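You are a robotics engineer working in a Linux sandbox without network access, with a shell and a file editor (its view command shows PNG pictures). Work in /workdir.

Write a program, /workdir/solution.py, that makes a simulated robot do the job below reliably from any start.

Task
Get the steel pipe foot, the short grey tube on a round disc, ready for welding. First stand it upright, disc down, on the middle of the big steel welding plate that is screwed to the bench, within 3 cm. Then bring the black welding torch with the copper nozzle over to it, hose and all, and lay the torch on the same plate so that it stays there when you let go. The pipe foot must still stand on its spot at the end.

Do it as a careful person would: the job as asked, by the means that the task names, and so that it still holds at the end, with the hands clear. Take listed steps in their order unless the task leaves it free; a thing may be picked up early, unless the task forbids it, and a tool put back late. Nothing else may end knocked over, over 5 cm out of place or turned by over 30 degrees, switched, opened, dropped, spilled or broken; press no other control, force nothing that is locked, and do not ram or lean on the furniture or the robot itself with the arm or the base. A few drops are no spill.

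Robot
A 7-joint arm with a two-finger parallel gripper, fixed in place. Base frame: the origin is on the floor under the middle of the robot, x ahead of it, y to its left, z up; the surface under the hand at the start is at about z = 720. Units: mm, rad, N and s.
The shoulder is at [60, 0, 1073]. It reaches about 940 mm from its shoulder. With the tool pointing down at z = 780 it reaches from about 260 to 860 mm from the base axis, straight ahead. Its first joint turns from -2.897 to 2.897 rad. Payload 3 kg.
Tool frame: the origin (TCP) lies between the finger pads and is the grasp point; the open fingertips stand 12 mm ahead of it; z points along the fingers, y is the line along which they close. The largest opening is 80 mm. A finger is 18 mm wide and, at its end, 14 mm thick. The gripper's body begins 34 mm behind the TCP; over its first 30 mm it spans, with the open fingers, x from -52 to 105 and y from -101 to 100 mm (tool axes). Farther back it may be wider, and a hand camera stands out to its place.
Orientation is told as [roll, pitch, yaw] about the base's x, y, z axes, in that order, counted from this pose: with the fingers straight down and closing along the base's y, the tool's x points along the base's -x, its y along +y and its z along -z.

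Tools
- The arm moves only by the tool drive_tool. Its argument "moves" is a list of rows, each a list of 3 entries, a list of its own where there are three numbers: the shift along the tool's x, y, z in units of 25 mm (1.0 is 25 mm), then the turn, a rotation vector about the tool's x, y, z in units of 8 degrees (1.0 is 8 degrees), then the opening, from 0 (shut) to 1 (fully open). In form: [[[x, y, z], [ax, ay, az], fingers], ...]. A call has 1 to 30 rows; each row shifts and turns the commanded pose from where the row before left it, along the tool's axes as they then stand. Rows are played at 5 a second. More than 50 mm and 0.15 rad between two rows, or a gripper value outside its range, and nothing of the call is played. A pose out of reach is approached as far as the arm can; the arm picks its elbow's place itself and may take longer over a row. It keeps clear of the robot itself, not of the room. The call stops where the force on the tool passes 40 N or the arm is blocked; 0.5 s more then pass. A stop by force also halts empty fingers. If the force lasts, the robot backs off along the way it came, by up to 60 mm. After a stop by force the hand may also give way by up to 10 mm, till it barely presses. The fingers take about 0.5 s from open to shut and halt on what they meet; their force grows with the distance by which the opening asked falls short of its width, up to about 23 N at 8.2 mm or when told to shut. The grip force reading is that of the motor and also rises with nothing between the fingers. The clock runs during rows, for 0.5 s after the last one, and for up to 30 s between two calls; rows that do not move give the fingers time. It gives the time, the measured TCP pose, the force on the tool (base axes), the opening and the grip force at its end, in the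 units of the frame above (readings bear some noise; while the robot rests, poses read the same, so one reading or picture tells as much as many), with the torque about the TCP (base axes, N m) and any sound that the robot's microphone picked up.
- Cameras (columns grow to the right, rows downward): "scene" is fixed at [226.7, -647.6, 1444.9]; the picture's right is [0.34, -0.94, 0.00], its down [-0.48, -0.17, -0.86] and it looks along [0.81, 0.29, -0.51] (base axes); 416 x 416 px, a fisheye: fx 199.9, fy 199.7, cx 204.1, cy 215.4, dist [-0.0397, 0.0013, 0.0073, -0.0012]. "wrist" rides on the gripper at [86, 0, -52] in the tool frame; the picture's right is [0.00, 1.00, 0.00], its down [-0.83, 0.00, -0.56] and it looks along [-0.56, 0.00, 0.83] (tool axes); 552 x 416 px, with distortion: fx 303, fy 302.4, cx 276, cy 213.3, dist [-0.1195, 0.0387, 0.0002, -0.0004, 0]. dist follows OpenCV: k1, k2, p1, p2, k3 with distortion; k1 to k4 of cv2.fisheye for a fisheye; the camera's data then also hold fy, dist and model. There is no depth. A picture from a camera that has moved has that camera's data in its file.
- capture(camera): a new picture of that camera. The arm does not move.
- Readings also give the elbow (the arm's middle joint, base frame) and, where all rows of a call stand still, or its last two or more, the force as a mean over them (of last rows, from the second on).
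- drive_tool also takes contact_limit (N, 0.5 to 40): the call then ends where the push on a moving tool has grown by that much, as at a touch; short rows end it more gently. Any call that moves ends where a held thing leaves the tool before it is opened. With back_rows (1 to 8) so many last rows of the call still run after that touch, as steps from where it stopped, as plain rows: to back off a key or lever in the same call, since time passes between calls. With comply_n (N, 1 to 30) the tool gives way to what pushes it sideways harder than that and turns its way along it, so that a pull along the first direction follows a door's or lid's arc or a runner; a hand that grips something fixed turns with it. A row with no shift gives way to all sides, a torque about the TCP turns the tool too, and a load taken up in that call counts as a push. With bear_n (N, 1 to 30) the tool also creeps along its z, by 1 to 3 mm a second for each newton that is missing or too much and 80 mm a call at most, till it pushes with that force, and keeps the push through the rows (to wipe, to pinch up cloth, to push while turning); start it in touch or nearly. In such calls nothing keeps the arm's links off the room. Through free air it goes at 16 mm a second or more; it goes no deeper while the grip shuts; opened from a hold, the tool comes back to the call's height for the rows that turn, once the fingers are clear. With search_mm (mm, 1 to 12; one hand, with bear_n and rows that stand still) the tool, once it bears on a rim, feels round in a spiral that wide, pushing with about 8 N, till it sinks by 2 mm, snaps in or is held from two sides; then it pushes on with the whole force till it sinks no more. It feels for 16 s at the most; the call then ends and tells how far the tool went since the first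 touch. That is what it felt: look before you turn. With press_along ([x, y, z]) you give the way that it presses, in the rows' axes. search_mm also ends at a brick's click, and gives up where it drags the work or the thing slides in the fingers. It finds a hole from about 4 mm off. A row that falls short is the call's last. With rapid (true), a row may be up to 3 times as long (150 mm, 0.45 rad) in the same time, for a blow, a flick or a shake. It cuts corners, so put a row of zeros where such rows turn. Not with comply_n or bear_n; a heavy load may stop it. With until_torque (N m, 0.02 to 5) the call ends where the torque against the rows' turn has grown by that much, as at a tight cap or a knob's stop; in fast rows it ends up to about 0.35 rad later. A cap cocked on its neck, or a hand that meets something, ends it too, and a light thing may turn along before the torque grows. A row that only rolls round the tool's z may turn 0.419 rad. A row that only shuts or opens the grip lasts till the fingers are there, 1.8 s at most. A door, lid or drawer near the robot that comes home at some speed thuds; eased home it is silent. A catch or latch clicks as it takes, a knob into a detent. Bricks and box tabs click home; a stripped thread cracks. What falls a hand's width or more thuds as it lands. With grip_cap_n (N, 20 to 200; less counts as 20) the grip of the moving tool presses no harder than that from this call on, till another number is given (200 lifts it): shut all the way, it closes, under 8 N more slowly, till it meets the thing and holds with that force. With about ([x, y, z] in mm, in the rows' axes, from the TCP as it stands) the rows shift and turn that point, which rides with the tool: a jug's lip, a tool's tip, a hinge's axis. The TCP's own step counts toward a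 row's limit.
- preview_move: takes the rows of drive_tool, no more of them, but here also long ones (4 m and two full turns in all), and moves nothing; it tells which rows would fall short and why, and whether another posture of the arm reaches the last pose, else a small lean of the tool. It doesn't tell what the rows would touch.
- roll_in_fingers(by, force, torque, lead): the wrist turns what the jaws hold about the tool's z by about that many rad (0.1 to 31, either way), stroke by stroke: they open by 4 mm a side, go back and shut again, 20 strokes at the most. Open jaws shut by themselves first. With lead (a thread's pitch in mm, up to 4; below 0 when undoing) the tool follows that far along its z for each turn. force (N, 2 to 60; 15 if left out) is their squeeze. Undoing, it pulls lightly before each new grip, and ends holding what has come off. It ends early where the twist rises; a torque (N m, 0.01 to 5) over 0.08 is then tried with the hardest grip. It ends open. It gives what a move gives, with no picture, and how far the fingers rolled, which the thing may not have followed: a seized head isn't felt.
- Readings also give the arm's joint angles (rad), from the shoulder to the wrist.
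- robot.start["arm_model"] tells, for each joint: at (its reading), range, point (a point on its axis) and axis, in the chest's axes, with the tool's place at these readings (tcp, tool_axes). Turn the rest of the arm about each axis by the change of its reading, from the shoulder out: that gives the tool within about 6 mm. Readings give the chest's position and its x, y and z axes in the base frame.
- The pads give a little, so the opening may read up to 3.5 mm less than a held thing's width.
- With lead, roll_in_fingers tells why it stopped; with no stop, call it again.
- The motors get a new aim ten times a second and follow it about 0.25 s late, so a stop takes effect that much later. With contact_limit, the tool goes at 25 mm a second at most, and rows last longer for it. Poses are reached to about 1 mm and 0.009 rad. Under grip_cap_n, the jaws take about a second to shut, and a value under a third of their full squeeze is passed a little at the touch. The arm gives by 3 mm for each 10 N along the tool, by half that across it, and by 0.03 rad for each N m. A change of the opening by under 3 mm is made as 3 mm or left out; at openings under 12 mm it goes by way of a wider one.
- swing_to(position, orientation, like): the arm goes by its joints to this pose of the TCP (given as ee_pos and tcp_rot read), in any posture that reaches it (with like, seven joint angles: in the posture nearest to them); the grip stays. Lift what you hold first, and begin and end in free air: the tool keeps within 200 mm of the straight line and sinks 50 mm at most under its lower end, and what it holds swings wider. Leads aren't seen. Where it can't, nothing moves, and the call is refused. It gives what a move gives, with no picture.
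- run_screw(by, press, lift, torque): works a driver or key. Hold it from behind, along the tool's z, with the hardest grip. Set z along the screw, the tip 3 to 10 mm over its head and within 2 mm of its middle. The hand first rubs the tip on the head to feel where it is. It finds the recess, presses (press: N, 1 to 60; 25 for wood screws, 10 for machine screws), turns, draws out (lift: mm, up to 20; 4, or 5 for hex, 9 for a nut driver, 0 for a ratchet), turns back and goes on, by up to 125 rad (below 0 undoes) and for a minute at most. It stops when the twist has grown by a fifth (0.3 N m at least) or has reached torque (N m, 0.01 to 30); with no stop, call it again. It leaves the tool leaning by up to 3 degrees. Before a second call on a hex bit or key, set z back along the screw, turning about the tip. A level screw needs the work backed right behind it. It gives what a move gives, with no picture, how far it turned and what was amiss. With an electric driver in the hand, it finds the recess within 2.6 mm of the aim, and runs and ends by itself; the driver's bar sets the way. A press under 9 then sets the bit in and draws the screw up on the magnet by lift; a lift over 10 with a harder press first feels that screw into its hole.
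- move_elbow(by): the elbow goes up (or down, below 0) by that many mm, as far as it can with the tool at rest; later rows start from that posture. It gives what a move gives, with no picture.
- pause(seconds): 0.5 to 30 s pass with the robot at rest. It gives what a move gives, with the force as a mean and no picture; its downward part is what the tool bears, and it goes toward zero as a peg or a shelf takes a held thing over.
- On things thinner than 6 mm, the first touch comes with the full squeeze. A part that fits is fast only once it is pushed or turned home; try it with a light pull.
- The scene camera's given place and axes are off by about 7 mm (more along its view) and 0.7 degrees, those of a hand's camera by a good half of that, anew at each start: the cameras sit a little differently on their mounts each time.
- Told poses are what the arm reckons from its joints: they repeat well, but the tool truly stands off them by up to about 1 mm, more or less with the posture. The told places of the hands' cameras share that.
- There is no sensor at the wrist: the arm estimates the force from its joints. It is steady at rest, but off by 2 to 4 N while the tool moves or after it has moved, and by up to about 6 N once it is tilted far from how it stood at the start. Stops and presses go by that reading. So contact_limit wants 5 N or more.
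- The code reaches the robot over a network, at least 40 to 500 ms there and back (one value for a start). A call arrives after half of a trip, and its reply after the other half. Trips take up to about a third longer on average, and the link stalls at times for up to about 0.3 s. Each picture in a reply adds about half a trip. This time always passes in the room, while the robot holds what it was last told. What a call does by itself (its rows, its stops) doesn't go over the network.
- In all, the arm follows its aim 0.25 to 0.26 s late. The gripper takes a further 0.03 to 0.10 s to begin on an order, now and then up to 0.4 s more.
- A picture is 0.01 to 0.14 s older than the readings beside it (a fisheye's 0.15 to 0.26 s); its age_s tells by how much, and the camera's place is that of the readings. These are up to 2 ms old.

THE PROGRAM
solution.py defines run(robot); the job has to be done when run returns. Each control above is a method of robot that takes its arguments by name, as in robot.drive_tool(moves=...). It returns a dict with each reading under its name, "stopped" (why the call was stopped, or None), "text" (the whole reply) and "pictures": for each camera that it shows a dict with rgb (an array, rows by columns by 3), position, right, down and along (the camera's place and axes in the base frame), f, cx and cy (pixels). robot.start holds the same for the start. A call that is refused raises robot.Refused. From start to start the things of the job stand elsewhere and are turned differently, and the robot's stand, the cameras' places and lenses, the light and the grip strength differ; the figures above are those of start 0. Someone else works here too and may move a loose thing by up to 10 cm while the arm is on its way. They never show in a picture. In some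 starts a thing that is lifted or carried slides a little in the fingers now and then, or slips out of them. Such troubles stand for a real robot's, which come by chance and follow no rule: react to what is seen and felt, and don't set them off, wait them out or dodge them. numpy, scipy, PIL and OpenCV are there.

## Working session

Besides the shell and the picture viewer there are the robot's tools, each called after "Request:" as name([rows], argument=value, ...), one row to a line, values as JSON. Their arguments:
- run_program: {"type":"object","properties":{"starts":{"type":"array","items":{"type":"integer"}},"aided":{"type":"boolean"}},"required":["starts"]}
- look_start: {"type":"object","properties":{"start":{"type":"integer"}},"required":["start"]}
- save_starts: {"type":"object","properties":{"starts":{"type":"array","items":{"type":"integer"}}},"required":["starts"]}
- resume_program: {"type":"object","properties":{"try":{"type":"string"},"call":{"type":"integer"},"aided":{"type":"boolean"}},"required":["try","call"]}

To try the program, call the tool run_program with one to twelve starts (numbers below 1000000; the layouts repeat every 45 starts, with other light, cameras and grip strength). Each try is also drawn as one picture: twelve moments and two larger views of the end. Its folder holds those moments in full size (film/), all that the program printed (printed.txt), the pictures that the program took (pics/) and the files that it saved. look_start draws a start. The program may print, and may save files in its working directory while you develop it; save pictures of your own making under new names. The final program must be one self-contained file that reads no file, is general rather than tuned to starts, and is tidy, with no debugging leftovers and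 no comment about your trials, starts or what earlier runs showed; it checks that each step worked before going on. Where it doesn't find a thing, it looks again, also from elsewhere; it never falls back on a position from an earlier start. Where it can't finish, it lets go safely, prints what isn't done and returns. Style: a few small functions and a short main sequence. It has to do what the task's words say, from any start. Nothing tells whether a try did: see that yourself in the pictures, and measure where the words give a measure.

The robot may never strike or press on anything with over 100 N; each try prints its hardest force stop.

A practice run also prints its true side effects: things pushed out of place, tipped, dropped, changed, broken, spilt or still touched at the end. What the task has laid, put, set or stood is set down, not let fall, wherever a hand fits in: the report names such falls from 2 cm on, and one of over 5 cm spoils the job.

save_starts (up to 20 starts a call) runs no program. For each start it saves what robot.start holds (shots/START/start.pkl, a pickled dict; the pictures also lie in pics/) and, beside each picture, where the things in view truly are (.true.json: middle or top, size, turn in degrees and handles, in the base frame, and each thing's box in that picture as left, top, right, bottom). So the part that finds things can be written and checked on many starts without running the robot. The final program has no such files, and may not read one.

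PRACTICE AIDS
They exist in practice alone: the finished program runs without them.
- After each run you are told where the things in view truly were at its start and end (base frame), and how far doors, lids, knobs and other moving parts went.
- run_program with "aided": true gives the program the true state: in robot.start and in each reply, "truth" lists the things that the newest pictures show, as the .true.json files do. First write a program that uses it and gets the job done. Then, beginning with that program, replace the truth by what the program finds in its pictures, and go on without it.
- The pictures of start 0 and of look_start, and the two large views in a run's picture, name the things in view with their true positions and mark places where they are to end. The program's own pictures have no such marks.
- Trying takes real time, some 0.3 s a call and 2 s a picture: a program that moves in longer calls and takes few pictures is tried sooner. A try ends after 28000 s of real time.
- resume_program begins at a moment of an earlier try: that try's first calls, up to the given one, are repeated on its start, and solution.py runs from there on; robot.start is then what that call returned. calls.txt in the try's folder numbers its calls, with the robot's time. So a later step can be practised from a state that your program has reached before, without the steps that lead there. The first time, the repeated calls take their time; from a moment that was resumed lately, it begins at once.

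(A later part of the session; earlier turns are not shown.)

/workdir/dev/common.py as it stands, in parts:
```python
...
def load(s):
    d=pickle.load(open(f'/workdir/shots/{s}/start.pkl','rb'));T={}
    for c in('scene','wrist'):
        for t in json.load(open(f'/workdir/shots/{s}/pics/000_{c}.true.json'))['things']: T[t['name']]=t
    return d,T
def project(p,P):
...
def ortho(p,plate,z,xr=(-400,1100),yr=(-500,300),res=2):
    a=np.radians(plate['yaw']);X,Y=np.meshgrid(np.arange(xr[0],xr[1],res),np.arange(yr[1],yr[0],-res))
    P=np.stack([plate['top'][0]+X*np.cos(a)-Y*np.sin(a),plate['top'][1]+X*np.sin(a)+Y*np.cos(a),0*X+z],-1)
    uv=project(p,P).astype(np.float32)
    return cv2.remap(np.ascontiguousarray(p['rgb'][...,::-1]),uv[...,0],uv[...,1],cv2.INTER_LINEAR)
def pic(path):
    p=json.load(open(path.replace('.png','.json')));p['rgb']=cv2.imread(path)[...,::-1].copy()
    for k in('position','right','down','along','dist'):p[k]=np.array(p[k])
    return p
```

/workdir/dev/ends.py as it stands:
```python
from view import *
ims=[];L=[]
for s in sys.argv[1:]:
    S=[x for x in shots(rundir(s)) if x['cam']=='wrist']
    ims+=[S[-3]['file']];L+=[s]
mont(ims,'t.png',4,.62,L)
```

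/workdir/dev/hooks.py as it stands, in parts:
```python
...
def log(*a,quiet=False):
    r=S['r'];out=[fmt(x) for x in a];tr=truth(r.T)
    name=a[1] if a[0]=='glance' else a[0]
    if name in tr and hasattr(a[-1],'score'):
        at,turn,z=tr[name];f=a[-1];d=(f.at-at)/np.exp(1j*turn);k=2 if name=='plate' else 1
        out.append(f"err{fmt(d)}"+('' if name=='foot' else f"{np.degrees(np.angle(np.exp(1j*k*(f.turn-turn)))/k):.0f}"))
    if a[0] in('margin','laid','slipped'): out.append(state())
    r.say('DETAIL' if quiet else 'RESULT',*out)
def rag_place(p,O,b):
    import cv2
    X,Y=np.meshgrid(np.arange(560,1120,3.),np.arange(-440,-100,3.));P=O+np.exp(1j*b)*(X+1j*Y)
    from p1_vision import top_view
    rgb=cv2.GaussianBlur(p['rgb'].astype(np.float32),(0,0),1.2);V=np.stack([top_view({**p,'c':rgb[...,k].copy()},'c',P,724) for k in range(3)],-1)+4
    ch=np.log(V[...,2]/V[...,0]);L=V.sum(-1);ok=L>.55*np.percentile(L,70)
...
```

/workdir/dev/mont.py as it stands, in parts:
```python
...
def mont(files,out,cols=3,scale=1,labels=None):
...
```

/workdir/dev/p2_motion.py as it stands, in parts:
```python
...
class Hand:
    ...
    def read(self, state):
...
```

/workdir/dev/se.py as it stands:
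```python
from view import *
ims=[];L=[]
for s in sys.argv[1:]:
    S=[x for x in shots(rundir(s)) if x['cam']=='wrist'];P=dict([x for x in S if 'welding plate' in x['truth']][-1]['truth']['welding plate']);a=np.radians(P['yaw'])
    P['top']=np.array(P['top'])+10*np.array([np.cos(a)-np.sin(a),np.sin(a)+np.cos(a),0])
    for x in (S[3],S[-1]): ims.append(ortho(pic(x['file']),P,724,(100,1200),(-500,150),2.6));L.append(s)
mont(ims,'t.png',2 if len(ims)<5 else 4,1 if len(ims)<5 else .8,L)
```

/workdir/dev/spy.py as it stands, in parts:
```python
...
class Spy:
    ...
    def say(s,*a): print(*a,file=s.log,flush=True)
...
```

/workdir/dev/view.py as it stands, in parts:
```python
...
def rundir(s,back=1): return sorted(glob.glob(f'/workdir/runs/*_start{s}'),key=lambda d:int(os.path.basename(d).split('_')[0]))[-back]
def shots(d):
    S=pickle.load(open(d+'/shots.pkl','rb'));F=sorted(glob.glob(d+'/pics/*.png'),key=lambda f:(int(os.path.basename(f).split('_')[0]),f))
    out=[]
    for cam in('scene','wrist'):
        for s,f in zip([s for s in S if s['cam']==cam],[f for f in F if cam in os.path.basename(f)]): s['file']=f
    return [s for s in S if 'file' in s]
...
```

View /workdir/dev/t.png

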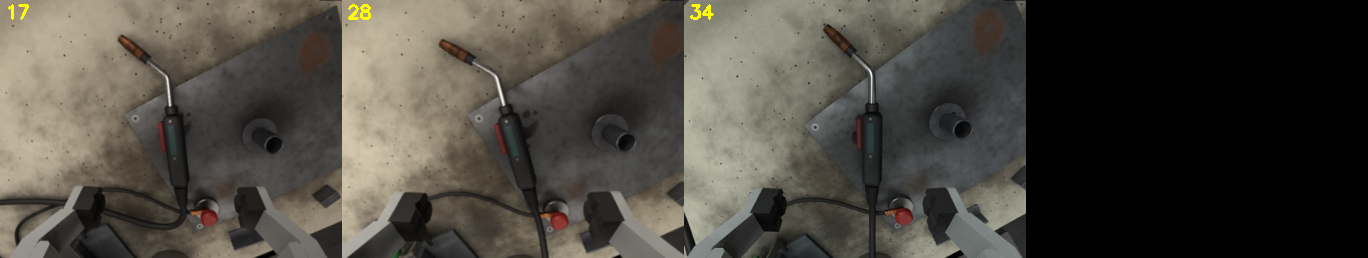

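View /workdir/runs/033_start17/film.png

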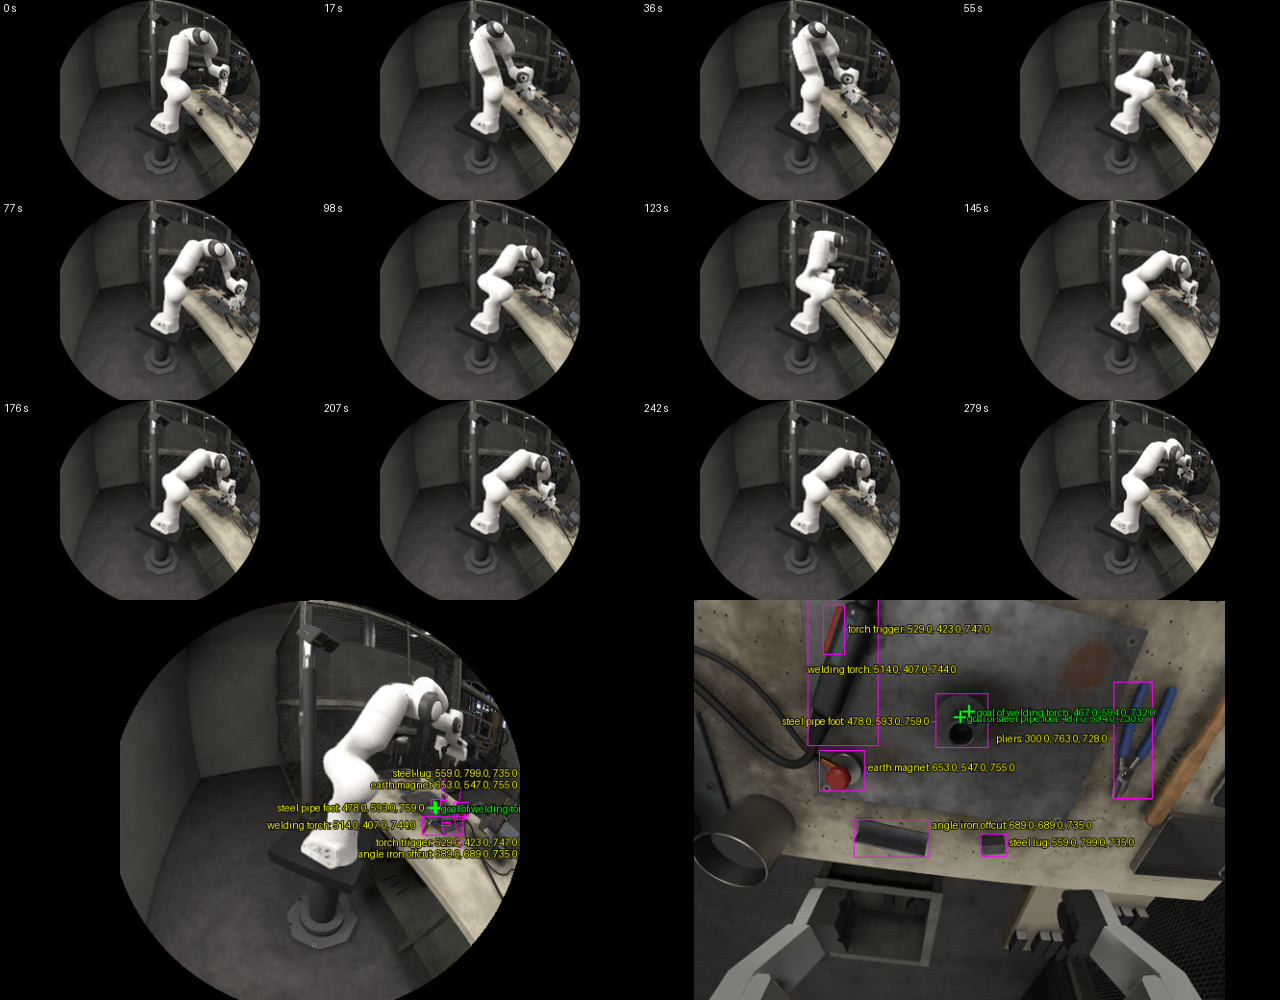

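Request:
run_program(starts=[33,35,36,37,39,40,44], aided=true)

```text
start 33: the program ran to its end; ended at 180 s after 128 calls; force stops 0; side effects: none; picture: runs/034_start33/film.png
truly, at the start (base frame, mm): steel pipe foot middle [373.0, 334.0, 747.0], turned 7.0 degrees; welding plate top [502.0, 629.0, 732.0], turned -45.0 degrees; welding torch middle [710.0, 24.0, 735.0], turned -37.0 degrees
truly, at the end (base frame, mm): steel pipe foot middle [513.0, 635.0, 759.0], turned 0.0 degrees; welding plate top [502.0, 629.0, 732.0], turned -45.0 degrees; welding torch middle [494.0, 481.0, 747.0], turned -65.0 degrees
truly, parts that move: drive wheel turns from 0 (shut) to 360 (open) degrees: 0 at the start, 0 to 0 on the way, 0 at the end; current dial turns from -60 (shut) to 60 (open) degrees: 0 at the start, 0 to 0 on the way, 0 at the end; torch trigger slides from 0 (shut) to 5 (open) mm: -0 at the start, -0 to -0 on the way, -0 at the end; bench grinder stop button slides from 0 (shut) to 5 (open) mm: -0 at the start, -0 to -0 on the way, -0 at the end; spool lid turns from 0 (shut) to 100 (open) degrees: -0 at the start, -0 to -0 on the way, -0 at the end; bench scale tare button slides from 0 (shut) to 2 (open) mm: -0 at the start, -0 to -0 on the way, -0 at the end

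start 35: the program ran to its end; ended at 132 s after 90 calls; force stops 0; side effects: none; picture: runs/034_start35/film.png
truly, at the start (base frame, mm): steel pipe foot middle [370.0, 308.0, 747.0], turned -19.0 degrees; welding plate top [466.0, 594.0, 732.0], turned -45.0 degrees; welding torch middle [699.0, 38.0, 735.0], turned -140.0 degrees
truly, at the end (base frame, mm): steel pipe foot middle [473.0, 600.0, 759.0], turned -9.0 degrees; welding plate top [466.0, 594.0, 732.0], turned -45.0 degrees; welding torch middle [509.0, 500.0, 747.0], turned -110.0 degrees
truly, parts that move: torch trigger slides from 0 (shut) to 5 (open) mm: -0 at the start, -0 to -0 on the way, -0 at the end; drive wheel turns from 0 (shut) to 360 (open) degrees: 0 at the start, 0 to 0 on the way, 0 at the end; welder power switch turns from 0 (shut) to 90 (open) degrees: 90 at the start, 90 to 90 on the way, 90 at the end; current dial turns from -60 (shut) to 60 (open) degrees: 0 at the start, 0 to 0 on the way, 0 at the end; trigger mode switch turns from 0 (shut) to 90 (open) degrees: 0 at the start, 0 to 0 on the way, 0 at the end; bench grinder stop button slides from 0 (shut) to 5 (open) mm: -0 at the start, -0 to -0 on the way, -0 at the end; bench grinder start button slides from 0 (shut) to 5 (open) mm: -0 at the start, -0 to -0 on the way, -0 at the end; upper bench drawer slides from 0 (shut) to 360 (open) mm: 0 at the start, 0 to 0 on the way, 0 at the end

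start 36: the program ran to its end; ended at 116 s after 63 calls; force stops 0; side effects: none; picture: runs/034_start36/film.png
truly, at the start (base frame, mm): steel pipe foot middle [280.0, 364.0, 747.0], turned 171.0 degrees; welding plate top [502.0, 630.0, 732.0], turned -45.0 degrees; welding torch middle [648.0, 293.0, 735.0], turned 145.0 degrees
truly, at the end (base frame, mm): steel pipe foot middle [511.0, 628.0, 759.0], turned 167.0 degrees; welding plate top [502.0, 630.0, 732.0], turned -45.0 degrees; welding torch middle [509.0, 578.0, 747.0], turned -166.0 degrees
truly, parts that move: torch trigger slides from 0 (shut) to 5 (open) mm: -0 at the start, -0 to -0 on the way, -0 at the end; drive wheel turns from 0 (shut) to 360 (open) degrees: 0 at the start, 0 to 0 on the way, 0 at the end; bench grinder start button slides from 0 (shut) to 5 (open) mm: -0 at the start, -0 to -0 on the way, -0 at the end; bench grinder stop button slides from 0 (shut) to 5 (open) mm: -0 at the start, -0 to -0 on the way, -0 at the end

start 37: the program ran to its end; ended at 114 s after 66 calls; force stops 0; side effects: none; picture: runs/034_start37/film.png
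truly, at the start (base frame, mm): steel pipe foot middle [215.0, 430.0, 747.0], turned -66.0 degrees; welding plate top [431.0, 629.0, 732.0], turned -45.0 degrees; welding torch middle [487.0, 138.0, 735.0], turned -99.0 degrees; torch trigger middle [492.0, 116.0, 735.0], slid to -0.0 (shut 0.0, open 5.0)
truly, at the end (base frame, mm): steel pipe foot middle [436.0, 634.0, 759.0], turned -77.0 degrees; welding plate top [431.0, 629.0, 732.0], turned -45.0 degrees; welding torch middle [480.0, 559.0, 747.0], turned -86.0 degrees
truly, parts that move: torch trigger slides from 0 (shut) to 5 (open) mm: -0 at the start, -0 to -0 on the way, -0 at the end; drive wheel turns from 0 (shut) to 360 (open) degrees: 0 at the start, 0 to 0 on the way, 0 at the end; bench grinder start button slides from 0 (shut) to 5 (open) mm: -0 at the start, -0 to -0 on the way, -0 at the end; bench grinder stop button slides from 0 (shut) to 5 (open) mm: -0 at the start, -0 to -0 on the way, -0 at the end

start 39: the program ran to its end; ended at 206 s after 115 calls; force stops 0; side effects: none; picture: runs/034_start39/film.png
truly, at the start (base frame, mm): steel pipe foot middle [400.0, 419.0, 747.0], turned 11.0 degrees; welding plate top [502.0, 700.0, 732.0], turned -45.0 degrees; welding torch middle [728.0, 309.0, 735.0], turned -84.0 degrees; torch trigger middle [739.0, 290.0, 735.0], slid to -0.0 (shut 0.0, open 5.0)
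truly, at the end (base frame, mm): steel pipe foot middle [503.0, 706.0, 759.0], turned 30.0 degrees; welding plate top [502.0, 700.0, 732.0], turned -45.0 degrees; welding torch middle [565.0, 639.0, 747.0], turned -80.0 degrees
truly, parts that move: torch trigger slides from 0 (shut) to 5 (open) mm: -0 at the start, -0 to -0 on the way, -0 at the end; drive wheel turns from 0 (shut) to 360 (open) degrees: 0 at the start, 0 to 0 on the way, 0 at the end; welder power switch turns from 0 (shut) to 90 (open) degrees: 90 at the start, 90 to 90 on the way, 90 at the end; bench grinder start button slides from 0 (shut) to 5 (open) mm: -0 at the start, -0 to -0 on the way, -0 at the end; bench grinder stop button slides from 0 (shut) to 5 (open) mm: -0 at the start, -0 to -0 on the way, -0 at the end; current dial turns from -60 (shut) to 60 (open) degrees: 0 at the start, 0 to 0 on the way, 0 at the end; trigger mode switch turns from 0 (shut) to 90 (open) degrees: 0 at the start, 0 to 0 on the way, 0 at the end

start 40: the program ran to its end; ended at 145 s after 80 calls; force stops 0; side effects: none; picture: runs/034_start40/film.png
truly, at the start (base frame, mm): steel pipe foot middle [459.0, 101.0, 747.0], turned 156.0 degrees; welding plate top [502.0, 559.0, 732.0], turned -45.0 degrees; welding torch middle [726.0, 18.0, 735.0], turned 169.0 degrees; pliers middle [335.0, 728.0, 728.0], turned 50.0 degrees
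truly, at the end (base frame, mm): steel pipe foot middle [508.0, 562.0, 759.0], turned -174.0 degrees; welding plate top [502.0, 559.0, 732.0], turned -45.0 degrees; welding torch middle [525.0, 489.0, 746.0], turned -145.0 degrees
truly, parts that move: bench grinder start button slides from 0 (shut) to 5 (open) mm: -0 at the start, -0 to -0 on the way, -0 at the end; torch trigger slides from 0 (shut) to 5 (open) mm: -0 at the start, -0 to -0 on the way, -0 at the end; bench grinder stop button slides from 0 (shut) to 5 (open) mm: -0 at the start, -0 to -0 on the way, -0 at the end; drive wheel turns from 0 (shut) to 360 (open) degrees: 0 at the start, 0 to 0 on the way, 0 at the end; welder power switch turns from 0 (shut) to 90 (open) degrees: 90 at the start, 90 to 90 on the way, 90 at the end; current dial turns from -60 (shut) to 60 (open) degrees: 0 at the start, 0 to 0 on the way, 0 at the end; upper bench drawer slides from 0 (shut) to 360 (open) mm: 0 at the start, 0 to 0 on the way, 0 at the end

start 44: the program ran to its end; ended at 172 s after 90 calls; force stops 0; side effects: none; picture: runs/034_start44/film.png
truly, at the start (base frame, mm): steel pipe foot middle [392.0, 277.0, 747.0], turned 179.0 degrees; welding plate top [573.0, 630.0, 732.0], turned -45.0 degrees; welding torch middle [692.0, 181.0, 735.0], turned -173.0 degrees
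truly, at the end (base frame, mm): steel pipe foot middle [572.0, 632.0, 759.0], turned -150.0 degrees; welding plate top [573.0, 630.0, 732.0], turned -45.0 degrees; welding torch middle [586.0, 536.0, 745.0], turned -140.0 degrees
truly, parts that move: torch trigger slides from 0 (shut) to 5 (open) mm: -0 at the start, -0 to -0 on the way, -0 at the end; drive wheel turns from 0 (shut) to 360 (open) degrees: 0 at the start, 0 to 0 on the way, 0 at the end; bench grinder stop button slides from 0 (shut) to 5 (open) mm: -0 at the start, -0 to -0 on the way, -0 at the end; bench grinder start button slides from 0 (shut) to 5 (open) mm: -0 at the start, -0 to -0 on the way, -0 at the end
```

```bash
cd /workdir/dev; ./res 33 35 36 37 39 40 44; python3 ends.py 33 35 36 37 39 40 44
```

```text
== 33: [grip (636,-251) z720 t8];easy False 3.8 (314,-131);drawn 3.2;laid (162,-117) 752 t -20 1.3 -0.01 33.8;margin 6.3;END [grip (171,-118) t-20 centre (89,-120)];rag (-44,-2) a0; el1104
== 35: [grip (571,-318) z720 t-95];easy False 3.6 (198,-160);drawn 4.8;laid (151,-107) 750 t -65 1.2 -0.07 33.9;margin 15.5;END [grip (146,-103) t-65 centre (87,-46)];rag (-90,121) a0; el1205
== 36: [grip (262,-187) z720 t-170];easy True 1.1 (66,-123);laid (12,-126) 750 t -121 0.74 0.00 34.1;margin 28.7;END [grip (18,-123) t-121 centre (32,-42)];rag (-23,16) a-3; el1165
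== 37: [grip (445,-362) z720 t-54];easy True 2.7 (147,-50);laid (149,-48) 750 t -39 0.95 -0.14 33.8;margin 16.0;END [grip (151,-52) t-41 centre (74,-25)];rag (-106,116) a-18; el1200
== 39: laid refused it found no way there; nothing moved [grip (504,-151) z720 t-39 centre (426,-127) foot (117,-281)];[grip (504,-151) z720 t-39];easy False 4.7 (254,-130);drawn 13.1;laid (157,-22) 750 t -33 1.6 0.05 33.9;margin 9.8;END [grip (157,-28) t-35 centre (78,-9)];rag (-26,12) a0; el1067
== 40: [grip (484,-301) z720 t-146];easy True 1.3 (67,-122);laid (75,-124) 750 t -99 -0.28 -0.10 33.9;margin 33.7;END [grip (72,-123) t-100 tilt4 centre (56,-43)];rag (-7,9) a6; el1213
== 44: [grip (368,-321) z720 t-128];easy True 2.1 (98,-123);laid (90,-122) 752 t -90 2.3 0.01 33.8;margin 12.7;END [grip (89,-145) z734 t-95 tilt9 centre (66,-67)];rag (-30,1) a1; el1127
```

View /workdir/dev/t.png

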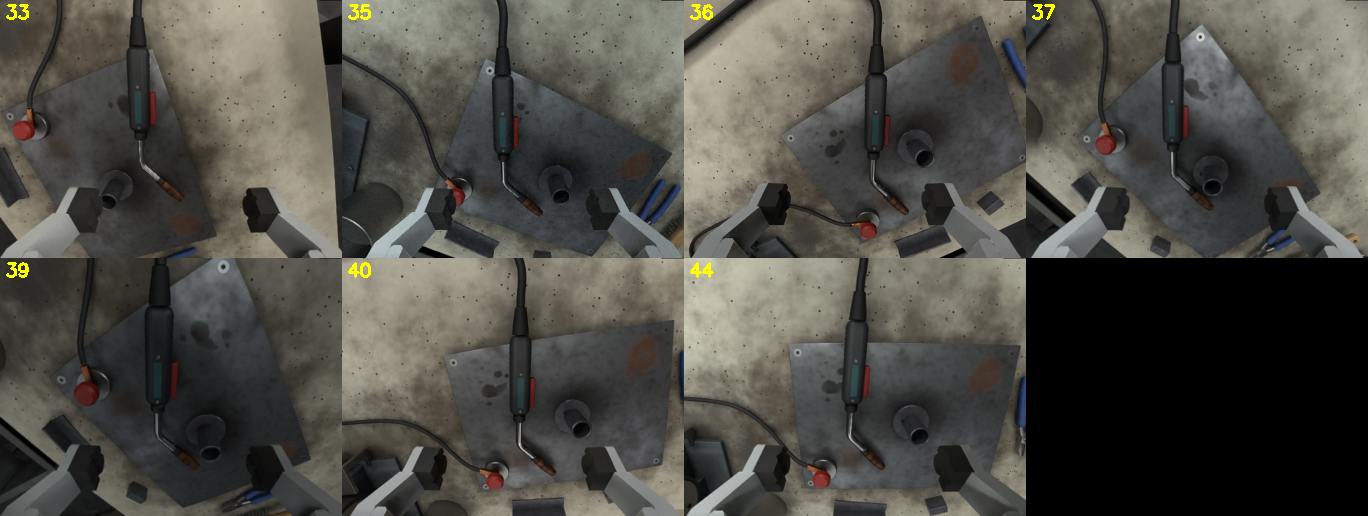

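```bash
cd /workdir/dev; python3 se.py 35 37 33 2
```

```text
(no output)
```

View /workdir/dev/t.png

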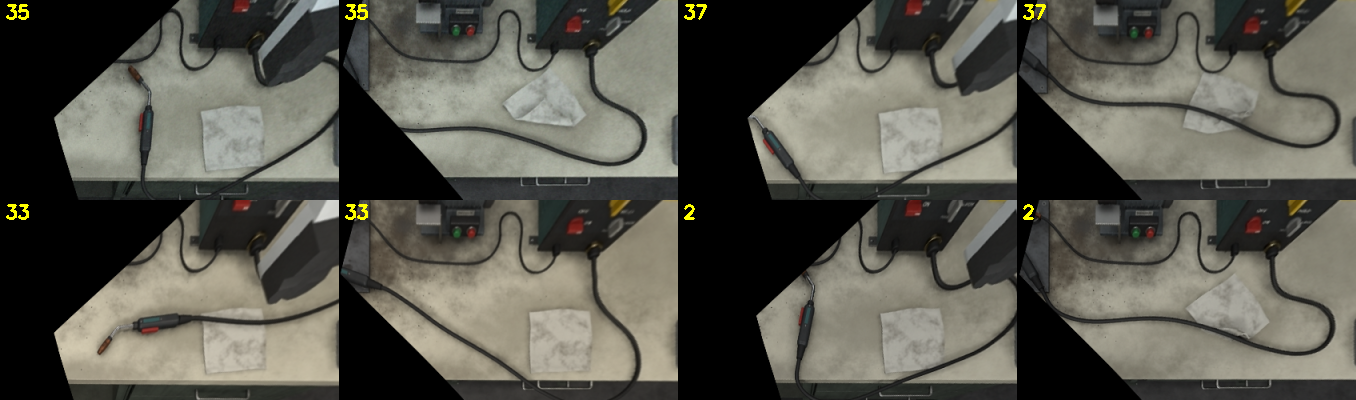

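```bash
cd /workdir/dev; python3 - <<'E'
import pickle
for s in (35,37,33):
    S=pickle.load(open(f'../runs/034_start{s}/shots.pkl','rb'))
    for x in S:
        if 'white rag' in x['seen']:
            r=x['truth']['white rag'];print(s,x['cam'],x['tag'],{k:v for k,v in r.items() if k not in('name','box')})
E
./steps 35 1 60; ./steps 37 1 60; cat ../runs/034_start35/log.txt | sed -n 30,33p | cut -c1-250
```

```text
35 wrist  {'centre': [877.0, -229.0, 723.0], 'corners': [[1013.0, -217.0, 723.0], [861.0, -91.0, 724.0], [734.0, -243.0, 725.0], [885.0, -368.0, 722.0]], 'top_z': 725.0, 'own_corners': [[734.0, -243.0, 725.0], [885.0, -368.0, 722.0], [1013.0, -217.0, 723.0], [861.0, -91.0, 724.0]], 'lies_open': 1.0}
35 wrist  {'centre': [877.0, -229.0, 723.0], 'corners': [[1013.0, -217.0, 723.0], [861.0, -91.0, 724.0], [734.0, -243.0, 725.0], [885.0, -368.0, 722.0]], 'top_z': 725.0, 'own_corners': [[734.0, -243.0, 725.0], [885.0, -368.0, 722.0], [1013.0, -217.0, 723.0], [861.0, -91.0, 724.0]], 'lies_open': 1.0}
37 wrist  {'centre': [841.0, -193.0, 723.0], 'corners': [[977.0, -181.0, 723.0], [826.0, -56.0, 724.0], [698.0, -208.0, 725.0], [850.0, -334.0, 723.0]], 'top_z': 725.0, 'own_corners': [[698.0, -208.0, 725.0], [850.0, -334.0, 723.0], [977.0, -181.0, 723.0], [826.0, -56.0, 724.0]], 'lies_open': 1.0}
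33 wrist  {'centre': [912.0, -194.0, 723.0], 'corners': [[1048.0, -182.0, 723.0], [897.0, -56.0, 724.0], [769.0, -208.0, 725.0], [921.0, -334.0, 723.0]], 'top_z': 725.0, 'own_corners': [[769.0, -208.0, 725.0], [921.0, -334.0, 723.0], [1048.0, -182.0, 723.0], [897.0, -56.0, 724.0]], 'lies_open': 1.0}
33 wrist  {'centre': [912.0, -194.0, 723.0], 'corners': [[1048.0, -182.0, 723.0], [897.0, -56.0, 724.0], [769.0, -208.0, 725.0], [921.0, -334.0, 723.0]], 'top_z': 725.0, 'own_corners': [[769.0, -208.0, 725.0], [921.0, -334.0, 723.0], [1048.0, -182.0, 723.0], [897.0, -56.0, 724.0]], 'lies_open': 1.0}
(549,-272) 790 t -95 2.4 0.12;(489,-272) 798 t -90 1.4 0.19;(431,-271) 805 t -81 2.4 0.19;(371,-266) 812 t -73 2.2 0.19;(313,-253) 820 t -64 1.4 0.00;(260,-227) 826 t -64 2.8 0.27;(230,-212) 830 t -52 1.9 0.10;(198,-160) 830 t -47 3.6 0.10;easy False 3.6 (198,-160);(199,-161) 890 t -43 3.4 -0.21;(198,-160) 949 t -52 2.6 -0.06;(199,-161) 1000 t -55 2.9 0.23;(198,-221) 1001 t -44 1.9 -0.09;(199,-280) 1001 t -48 3.0 0.01;(199,-340) 1000 t -48 3.1 0.17;(200,-400) 1000 t -41 3.7 0.13;(140,-400) 1000 t -34 3.0 0.07;(80,-401) 1000 t -31 4.1 0.07;(20,-401) 1000 t -28 4.4 -0.01;(-40,-400) 999 t -28 4.8 0.15;(-100,-400) 1000 t -21 4.3 -0.19;(-100,-400) 999 t -30 3.7 -0.04;(-118,-400) 943 t -31 4.3 0.02;(-136,-400) 886 t -31 5.1 0.04;(-154,-400) 828 t -29 2.9 -0.01;(-169,-400) 780 t -29 4.8 0.07;(-129,-357) 788 t -26 2.3 -0.17;(-87,-314) 796 t -34 0.32 -0.04;(-47,-270) 804 t -36 3.4 -0.21;(-6,-227) 811 t -45 2.2 -0.16;(36,-185) 819 t -53 0.04 -0.06;(39,-180) 820 t -55 2.2 -0.02;(85,-141) 825 t -56 3.6 0.02;(131,-103) 828 t -56 1.4 -0.17;(150,-84) 830 t -63 1.4 -0.12;(150,-84) 822 t -69 2.4 0.02;(147,-124) 829 t -68 2.9 0.18;(146,-123) 824 t -61 1.8 -0.04;(150,-102) 830 t -63 1.4 -0.03;(150,-102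) 825 t -63 1.9 0.07;(147,-108) 830 t -60 1.7 -0.21;(150,-99) 800 t -64 2.9 0.08;(146,-111) 775 t -63 1.2 -0.14;(151,-108) 760 t -65 1.4 -0.21;laid (151,-107) 750 t -65 1.2 -0.07 33.9 ;
(440,-304) 789 t -54 -0.60 -0.07;(433,-244) 790 t -57 -1.2 -0.21;(428,-187) 791 t -66 0.95 0.14;(370,-197) 802 t -60 1.3 0.06;(311,-197) 814 t -57 1.2 0.27;(253,-193) 826 t -45 0.53 0.09;(229,-148) 829 t -42 1.9 0.03;(193,-101) 830 t -40 1.9 -0.07;(158,-53) 830 t -44 2.8 0.10;(147,-50) 831 t -39 2.7 -0.02;easy True 2.7 (147,-50);(146,-51) 822 t -40 2.7 0.14;(150,-42) 829 t -34 2.5 -0.15;(150,-42) 824 t -40 2.4 0.01;(150,-39) 830 t -39 2.2 -0.04;(151,-39) 825 t -40 2.2 0.01;(149,-42) 829 t -40 3.6 0.07;(150,-39) 801 t -39 3.0 -0.23;(151,-35) 775 t -42 3.5 0.22;(150,-49) 760 t -39 2.5 0.01;laid (149,-48) 750 t -39 0.95 -0.14 33.8 ;
54s  drive_tool [651, -33, 791] [0, -6, 40] F [-0.6, -1.0, -0.2] M [0.25, 0.05, 0.15] g 79.8 q 0.1,0.6,-0.2,2.1,0.4,0.4,-1.1  el 1292   | T [680, -17, 735] -140.0 0 F [473, 600, 759] 0
RESULT glance torch s2.89 err(-0,4)2
59s  drive_tool [656, -29, 738] [0, -6, 40] F [-0.6, -2.7, 0.3] M [0.39, -0.15, -0.06] g 79.8 q 0.1,0.7,-0.1,2.0,0.4,0.4,-1.1  el 1257   | T [680, -17, 735] -140.0 0 F [473, 600, 759] 0
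61s  drive_tool [655, -30, 738] [0, -6, 40] F [-1.4, -2.4, 3.4] M [0.44, -0.19, 0.01] g 34.2 q 0.1,0.7,-0.1,2.0,0.4,0.4,-1.1  el 1258   | T [676, -11, 735] -138.0 0 F [473, 600, 759] 0
```

```bash
cd /workdir/dev; python3 - <<'E'
import pickle,glob,numpy as np
for f in sorted(glob.glob('../runs/03*/shots.pkl')):
    S=pickle.load(open(f,'rb'))
    R=[(i,x['tag'],x['truth']['white rag']['centre'][:2]) for i,x in enumerate(S) if 'white rag' in x['seen']]
    print(f.split('/')[2],len(S),[(i,t,c) for k,(i,t,c) in enumerate(R) if k==0 or c!=R[k-1][2]], S[-1]['seen'] if f.endswith('35/shots.pkl') else '')
E
```

```text
030_start11 50 [(20, '', [947.0, -229.0])] 
030_start12 15 [(13, '', [912.0, -264.0])] 
030_start13 15 [] 
030_start15 18 [] 
030_start17 26 [] 
030_start18 15 [(10, '', [912.0, -123.0])] 
030_start20 15 [] 
030_start22 18 [] 
030_start42 22 [(9, '', [358.0, -532.0])] 
030_start9 15 [] 
031_start11 38 [(22, '', [947.0, -229.0])] 
031_start12 18 [] 
031_start17 24 [] 
031_start23 18 [(13, '', [947.0, -229.0])] 
031_start24 15 [(10, '', [947.0, -229.0])] 
031_start26 15 [(9, '', [912.0, -193.0])] 
031_start28 15 [] 
031_start30 15 [(10, '', [947.0, -229.0])] 
031_start31 15 [(10, '', [983.0, -194.0])] 
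031_start32 37 [(14, '', [458.0, -782.0])] 
033_start17 21 [] 
033_start28 28 [] 
033_start32 14 [(9, '', [458.0, -782.0])] 
033_start34 14 [] 
034_start33 23 [(17, '', [912.0, -194.0])] 
034_start35 15 [(9, '', [877.0, -229.0])] ['steel pipe foot', 'welding plate', 'welding torch']
034_start36 15 [] 
034_start37 15 [(10, '', [841.0, -193.0])] 
034_start39 20 [(15, '', [912.0, -123.0])] 
034_start40 18 [(12, '', [912.0, -264.0])] 
034_start44 21 [] 
```

```bash
cd /workdir/dev; cat view.py; cat cam.py; cat mont.py; cat common.py | head -60; cat sc.py
```

```text
import sys,glob,pickle
from common import *
def rundir(s,back=1): return sorted(glob.glob(f'/workdir/runs/*_start{s}'),key=lambda d:int(os.path.basename(d).split('_')[0]))[-back]
def shots(d):
    S=pickle.load(open(d+'/shots.pkl','rb'));F=sorted(glob.glob(d+'/pics/*.png'),key=lambda f:(int(os.path.basename(f).split('_')[0]),f))
    out=[]
    for cam in('scene','wrist'):
        for s,f in zip([s for s in S if s['cam']==cam],[f for f in F if cam in os.path.basename(f)]): s['file']=f
    return [s for s in S if 'file' in s]
def scenes(d,size=270):
    S=shots(d);P=[s['truth']['welding plate'] for s in S if 'welding plate' in s['truth']][0];a=np.radians(P['yaw']);ims=[]
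    pts=np.array([[P['top'][0]+x*np.cos(a)-y*np.sin(a),P['top'][1]+x*np.sin(a)+y*np.cos(a),z] for x in(-150,400,1050) for y in(-480,60) for z in(700,950)])
    for s in S[2:]:
        if s['cam']!='scene': continue
        p=pic(s['file']);u=project(p,pts);u=np.clip(u[u[:,0]>-90],0,415);lo,hi=u.min(0),u.max(0);c=(lo+hi)/2;h=max(hi-lo)/2
        M=np.array([[size/2/h,0,size/2-c[0]*size/2/h],[0,size/2/h,size/2-c[1]*size/2/h]])
        ims.append(cv2.warpAffine(np.clip(p['rgb'][...,::-1]*1.3,0,255).astype(np.uint8),M,(size,size),flags=cv2.INTER_CUBIC))
    return ims
if __name__=='__main__':
    mode=sys.argv[1];ims=[];L=[]
    if mode=='s':
        for s in sys.argv[2:]:
            I=scenes(rundir(s),330);I=I[:10]+[I[0]*0]*(-len(I[:10])%5);ims+=I;L+=[f'{s}.{i}' for i in range(len(I))]
        mont(ims,'/workdir/dev/t.png',5,1,L)
    else:
        tags=mode.split(',')
        for s in sys.argv[2:]:
            for x in shots(rundir(s)):
                if x['tag'] in tags: ims.append(x['file']);L.append(f"{s} {x['tag']}")
        mont(ims,'/workdir/dev/t.png',4,.7,L)
from common import *
out=[]
for s in range(45):
    d,T=load(s);P=T.get('welding plate')
    if not P: continue
    b=np.radians(P['yaw']);ex=np.array([np.cos(b),np.sin(b),0]);ey=np.array([-ex[1],ex[0],0]);O=np.array(P['top'])+10*ex+10*ey
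    p=d['pictures']['scene'];c=np.array(p['position']);u=project(p,np.array([O+x*ex+y*ey for x,y in((1200,-100),(900,-420),(700,-100))]))
    ok=(u>5).all() and (u<410).all()
    out.append(f"{s}:({(c-O)@ex:.0f},{(c-O)@ey:.0f},{c[2]:.0f}){'*%.0f'%np.linalg.norm(u[0]-u[2]) if ok else ''}")
print(*out)
import sys,cv2,numpy as np
def mont(files,out,cols=3,scale=1,labels=None):
    ims=[]
    for i,f in enumerate(files):
        im=cv2.imread(f) if isinstance(f,str) else f.copy()
        if scale!=1: im=cv2.resize(im,None,fx=scale,fy=scale,interpolation=cv2.INTER_AREA if scale<1 else cv2.INTER_CUBIC)
        cv2.putText(im,str(labels[i] if labels else i),(5,18),0,.6,(0,255,255),2); ims.append(im)
    h=max(i.shape[0] for i in ims);w=max(i.shape[1] for i in ims)
    rows=-(-len(ims)//cols);M=np.zeros((rows*h,cols*w,3),np.uint8)
    for i,im in enumerate(ims): M[i//cols*h:i//cols*h+im.shape[0],i%cols*w:i%cols*w+im.shape[1]]=im
    cv2.imwrite(out,M)
import pickle,json,os,numpy as np,cv2
from mont import mont
def load(s):
    d=pickle.load(open(f'/workdir/shots/{s}/start.pkl','rb'));T={}
    for c in('scene','wrist'):
        for t in json.load(open(f'/workdir/shots/{s}/pics/000_{c}.true.json'))['things']: T[t['name']]=t
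    return d,T
def project(p,P):
    R=np.array([p['right'],p['down'],p['along']]);q=(P-np.array(p['position']))@R.T
    z=np.maximum(q[...,2],1e-6);x=q[...,0]/z;y=q[...,1]/z;k=p['dist']
    if p['model']=='fisheye':
        r=np.hypot(q[...,0],q[...,1])+1e-9;t=np.arctan2(r,q[...,2]);td=t*(1+k[0]*t**2+k[1]*t**4+k[2]*t**6+k[3]*t**8)
        x=q[...,0]/r*td;y=q[...,1]/r*td;ok=t<1.15
    else:
        r2=x*x+y*y;g=1+k[0]*r2+k[1]*r2**2+k[4]*r2**3;ok=(q[...,2]>0)&(r2<2)
        x,y=x*g+2*k[2]*x*y+k[3]*(r2+2*x*x),y*g+k[2]*(r2+2*y*y)+2*k[3]*x*y
    uv=np.stack([p['f']*x+p['cx'],p['fy']*y+p['cy']],-1);uv[~ok]=-99
    return uv
def ortho(p,plate,z,xr=(-400,1100),yr=(-500,300),res=2):
    a=np.radians(plate['yaw']);X,Y=np.meshgrid(np.arange(xr[0],xr[1],res),np.arange(yr[1],yr[0],-res))
    P=np.stack([plate['top'][0]+X*np.cos(a)-Y*np.sin(a),plate['top'][1]+X*np.sin(a)+Y*np.cos(a),0*X+z],-1)
    uv=project(p,P).astype(np.float32)
    return cv2.remap(np.ascontiguousarray(p['rgb'][...,::-1]),uv[...,0],uv[...,1],cv2.INTER_LINEAR)
def pic(path):
    p=json.load(open(path.replace('.png','.json')));p['rgb']=cv2.imread(path)[...,::-1].copy()
    for k in('position','right','down','along','dist'):p[k]=np.array(p[k])
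    return p
from view import *
F=sorted(glob.glob(rundir(42)+'/pics/*scene.png'))[-5:]
mont([cv2.resize(np.clip(cv2.imread(f)[220:400,180:380]*1.4,0,255).astype(np.uint8),None,fx=1.3,fy=1.3,interpolation=cv2.INTER_CUBIC) for f in F[:5]],'t.png',5,1,list('abcde'))
```

```bash
cd /workdir/dev; python3 - <<'E'
from common import *
out=[]
for s in range(45):
    d,T=load(s);P=T.get('welding plate')
    if not P: continue
    b=np.radians(P['yaw']);ex=np.array([np.cos(b),np.sin(b),0]);ey=np.array([-ex[1],ex[0],0]);O=np.array(P['top'])+10*ex+10*ey
    p=d['pictures']['scene'];c=np.array(p['position']);u=project(p,np.array([O+x*ex+y*ey for x,y in((1200,-100),(900,-420),(700,-100))]))
    ok=(u>5).all() and (u<410).all()
    out.append(f"{s}:({(c-O)@ex:.0f},{(c-O)@ey:.0f},{c[2]:.0f}){'*%.0f'%np.linalg.norm(u[0]-u[2]) if ok else ''}")
print(*out)
E
for s in $(seq 0 44); do d=$(ls -d /workdir/runs/*_start$s | sort -V | tail -1); echo -n "$s(${d:14:3}): $(grep -o 'grip ([-0-9,]*) z72[0-9] t[-0-9]*' $d/log.txt | head -1 | sed 's/grip //;s/ z72.//') $(grep -o 'RESULT easy [TF]' $d/log.txt | cut -c13 | tr -d '\n') $(grep -o 'RESULT rag ([-0-9,]*)' $d/log.txt | cut -c12-) $(grep -o 'RESULT rag.* a[-0-9]*' $d/log.txt | sed 's/.* a/a/') | "; done
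```

```text
0:(699,-1108,1445)*76 1:(-562,-540,1286)*26 3:(-222,-198,1282)*35 4:(-219,-242,1443)*38 5:(628,-1229,1445)*70 6:(-168,-193,1283)*36 7:(-337,-316,1446)*34 8:(584,-954,1292) 9:(-289,-312,1285)*32 10:(-112,-296,1445)*46 11:(-140,-72,1286)*40 12:(-387,-268,1288)*28 13:(513,-1175,1444) 14:(-92,-71,1283)*41 15:(526,-458,1282) 16:(592,-1050,1448)*78 17:(582,-956,1285) 18:(-171,-247,1282)*37 19:(711,-930,1443) 20:(873,-981,1283)*94 21:(-344,-261,1449) 22:(-342,-309,1283) 23:(-144,-74,1286) 24:(-147,-71,1442) 25:(-43,-70,1282)*43 26:(-220,-192,1442)*38 27:(568,-1233,1445) 28:(-167,-198,1286)*38 29:(-111,-300,1286)*41 30:(667,-874,1284)*95 32:(-413,-543,1287)*31 33:(-220,-190,1443)*39 34:(871,-982,1443)*86 35:(12,-124,1281)*46 36:(588,-1008,1441) 37:(-288,-261,1445)*36 38:(-166,-243,1293)*38 39:(-46,-120,1441)*47 40:(664,-827,1443)*87 41:(-117,-349,1281)*39 42:(822,-607,1296) 43:(-41,-227,1448) 44:(-40,-223,1276)
0(016): (447,-163) t-170 T   | 1(016): (432,-223) t83 FFFF   | 2(026): (506,-292) t-102 T (-69,102) a34 | 3(025): (323,-117) t-179 T (4,11) a4 | 4(026): (516,-222) t-113 F (-68,56) a-2 | 5(026): (435,-179) t4 F (-39,8) a0 | 6(026): (345,-121) t63 F (-9,-4) a3 | 7(026): (402,-131) t-3 F (-31,-2) a0 | 8(021): (559,-128) t106 F (-23,10) a-4 | 9(030): (401,-152) t-179 T (2,5) a5 | 10(022): (437,-173) t133 TF (-49,46) a-23 | 11(031): (477,-344) t-123  (15,5) a3 | 12(031): (332,-178) t63 F (-8,-1) a4 | 13(030): (454,-130) t-169 T (-12,4) a4 | 14(021): (412,-236) t83 F (7,-0) a4 | 15(030): (364,-321) t-152 T (-36,1) a0 | 16(021): (484,-236) t96 F (-47,-5) a0 | 17(033): (288,-133) t157 FTF   | 18(030): (451,-330) t-1 F (-11,20) a0 | 19(017): (528,-210) t56 F (-33,9) a0 | 20(030): (340,-330) t-120 T (-31,2) a4 | 21(024): (511,-24) t15 T (-31,4) a0 | 22(030): (340,-167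) t22 F (-0,0) a3 | 23(031): (470,-220) t-43 F (-16,25) a13 | 24(031): (462,-300) t-114 T (1,5) a3 | 25(017): (617,-221) t24 F (-25,7) a1 | 26(031): (600,-278) t5 F (-33,-3) a1 | 27(025): (588,-163) t79 T (2,-0) a0 | 28(033): (384,-143) t154 TFFFF   | 29(022): (530,-185) t127 T (-0,6) a11 | 30(031): (430,-251) t-54 F (10,67) a-45 | 31(031): (485,-281) t28 F (-37,4) a0 | 32(033): (616,-218) t-82 F   | 33(034): (636,-251) t8 F (-44,-2) a0 | 34(033): (399,-201) t110 T   | 35(034): (571,-318) t-95 F (-90,121) a0 | 36(034): (262,-187) t-170 T (-23,16) a-3 | 37(034): (445,-362) t-54 T (-106,116) a-18 | 38(026): (381,-88) t164 T (-85,61) a-29 | 39(034): (504,-151) t-39 F (-26,12) a0 | 40(034): (484,-301) t-146 T (-7,9) a6 | 41(026): (438,-97) t43 F (-0,2) a6 | 42(030): (639,-33) t65 F (-9,6) a5 | 43(018):   (-19,-1)
(-14,6)
(-18,4) a0
a3
a-2 | 44(034): (368,-321) t-128 T (-30,1) a1 | 
```

```bash
cd /workdir/dev; python3 - <<'E'
s=open('hooks.py').read()
s=s.replace("""    r.say('DETAIL' if quiet else 'RESULT',*out)
""","""    r.say('DETAIL' if quiet else 'RESULT',*out)
    if a[0]=='step' and S.get('film'):
        S['k']=S.get('k',-1)+1
        if S['k']%S['film']==0:
            r.tag=f"{S['k']} {out[1]}{out[2]}";r.capture(camera='scene');r.tag=''
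""")
open('hooks.py','w').write(s)
E
cat > variant.py <<'E'
import hooks
def apply(G,start): hooks.S['film']=2
E
cat > sf.py <<'E'
from view import *
ims=[];L=[];N=int(os.environ.get('N',12))
for s in sys.argv[1:]:
    S=shots(rundir(s));P=dict([x for x in S if 'welding plate' in x['truth']][-1]['truth']['welding plate']);a=np.radians(P['yaw'])
    P['top']=np.array(P['top'])+10*np.array([np.cos(a)-np.sin(a),np.sin(a)+np.cos(a),0])
    X=[x for x in S if x['cam']=='scene'];X=X[:1]+[x for x in X if x['tag']]
    X=[X[i] for i in np.unique(np.linspace(0,len(X)-1,N).astype(int))]
    for x in X:
        im=ortho(pic(x['file']),P,724,(450,1350),(-560,20),3.6);im=np.clip(im*(200/np.percentile(im,97)),0,255).astype(np.uint8)
        cv2.rectangle(im,(int((762-450)/3.6),int(222/3.6)),(int((962-450)/3.6),int(422/3.6)),(0,0,255),1)
        cv2.putText(im,f"{s}:{x['tag']}",(2,12),0,.42,(0,255,255),1);ims.append(im)
    ims+=[ims[0]*0]*(-len(ims)%6)
mont(ims,'t.png',6,1,['']*len(ims))
E
./build
```

```text
(no output)
```

Request:
save_starts(starts=[47,92,137,80,125,170,82,127,172,94,139,55,100,145,83,128,173,62,107,152])

```text
shots/47: start.pkl, pics/000_scene.true.json, pics/000_wrist.true.json
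shots/92: start.pkl, pics/000_scene.true.json, pics/000_wrist.true.json
shots/137: start.pkl, pics/000_scene.true.json, pics/000_wrist.true.json
shots/80: start.pkl, pics/000_scene.true.json, pics/000_wrist.true.json
shots/125: start.pkl, pics/000_scene.true.json, pics/000_wrist.true.json
shots/170: start.pkl, pics/000_scene.true.json, pics/000_wrist.true.json
shots/82: start.pkl, pics/000_scene.true.json, pics/000_wrist.true.json
shots/127: start.pkl, pics/000_scene.true.json, pics/000_wrist.true.json
shots/172: start.pkl, pics/000_scene.true.json, pics/000_wrist.true.json
shots/94: start.pkl, pics/000_scene.true.json, pics/000_wrist.true.json
shots/139: start.pkl, pics/000_scene.true.json, pics/000_wrist.true.json
shots/55: start.pkl, pics/000_scene.true.json, pics/000_wrist.true.json
shots/100: start.pkl, pics/000_scene.true.json, pics/000_wrist.true.json
shots/145: start.pkl, pics/000_scene.true.json, pics/000_wrist.true.json
shots/83: start.pkl, pics/000_scene.true.json, pics/000_wrist.true.json
shots/128: start.pkl, pics/000_scene.true.json, pics/000_wrist.true.json
shots/173: start.pkl, pics/000_scene.true.json, pics/000_wrist.true.json
shots/62: start.pkl, pics/000_scene.true.json, pics/000_wrist.true.json
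shots/107: start.pkl, pics/000_scene.true.json, pics/000_wrist.true.json
shots/152: start.pkl, pics/000_scene.true.json, pics/000_wrist.true.json
```

```bash
cd /workdir/dev; python3 - <<'E'
from common import *
out=[]
for s in [2,47, 92, 137, 35,80, 125, 170, 37,82, 127, 172, 49,94, 139, 55, 100, 145, 83, 128, 173, 62, 107, 152]:
    try: d,T=load(s)
    except Exception: continue
    P=T.get('welding plate')
    if not P: out.append(f'{s}:?');continue
    b=np.radians(P['yaw']);ex=np.array([np.cos(b),np.sin(b),0]);ey=np.array([-ex[1],ex[0],0]);O=np.array(P['top'])+10*ex+10*ey
    p=d['pictures']['scene'];c=np.array(p['position']);u=project(p,np.array([O+x*ex+y*ey for x,y in((1200,-100),(900,-420),(700,-100))]))
    ok=(u>5).all() and (u<410).all()
    out.append(f"{s}({s%45}):({(c-O)@ex:.0f},{(c-O)@ey:.0f},{c[2]:.0f}){'*%.0f'%np.linalg.norm(u[0]-u[2]) if ok else ''}")
print(*out)
E
```

```text
2:? 47(2):(-172,-140,1442)*41 92(2):(743,-1059,1282)*87 137(2):(641,-950,1287)*90 35(35):(12,-124,1281)*46 80(35):(-342,-262,1282)*28 125(35):(-338,-265,1284)*29 170(35):(-337,-269,1287)*31 37(37):(-288,-261,1445)*36 82(37):(-46,-25,1286) 127(37):(-45,-21,1282)*42 172(37):(-290,-264,1442)*35 49(4):(-89,-117,1286)*41 94(4):(-341,-359,1444)*35 139(4):(-111,-347,1445)*46 55(10):(-216,-193,1288)*34 100(10):(-343,-317,1441)*35 145(10):(473,-1122,1445)*69 83(38):(58,-224,1448) 128(38):(57,-222,1448) 173(38):(523,-1172,1451)*69 62(17):(-344,-266,1441)*33 107(17):(7,-127,1442) 152(17):(717,-824,1444)*91
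```

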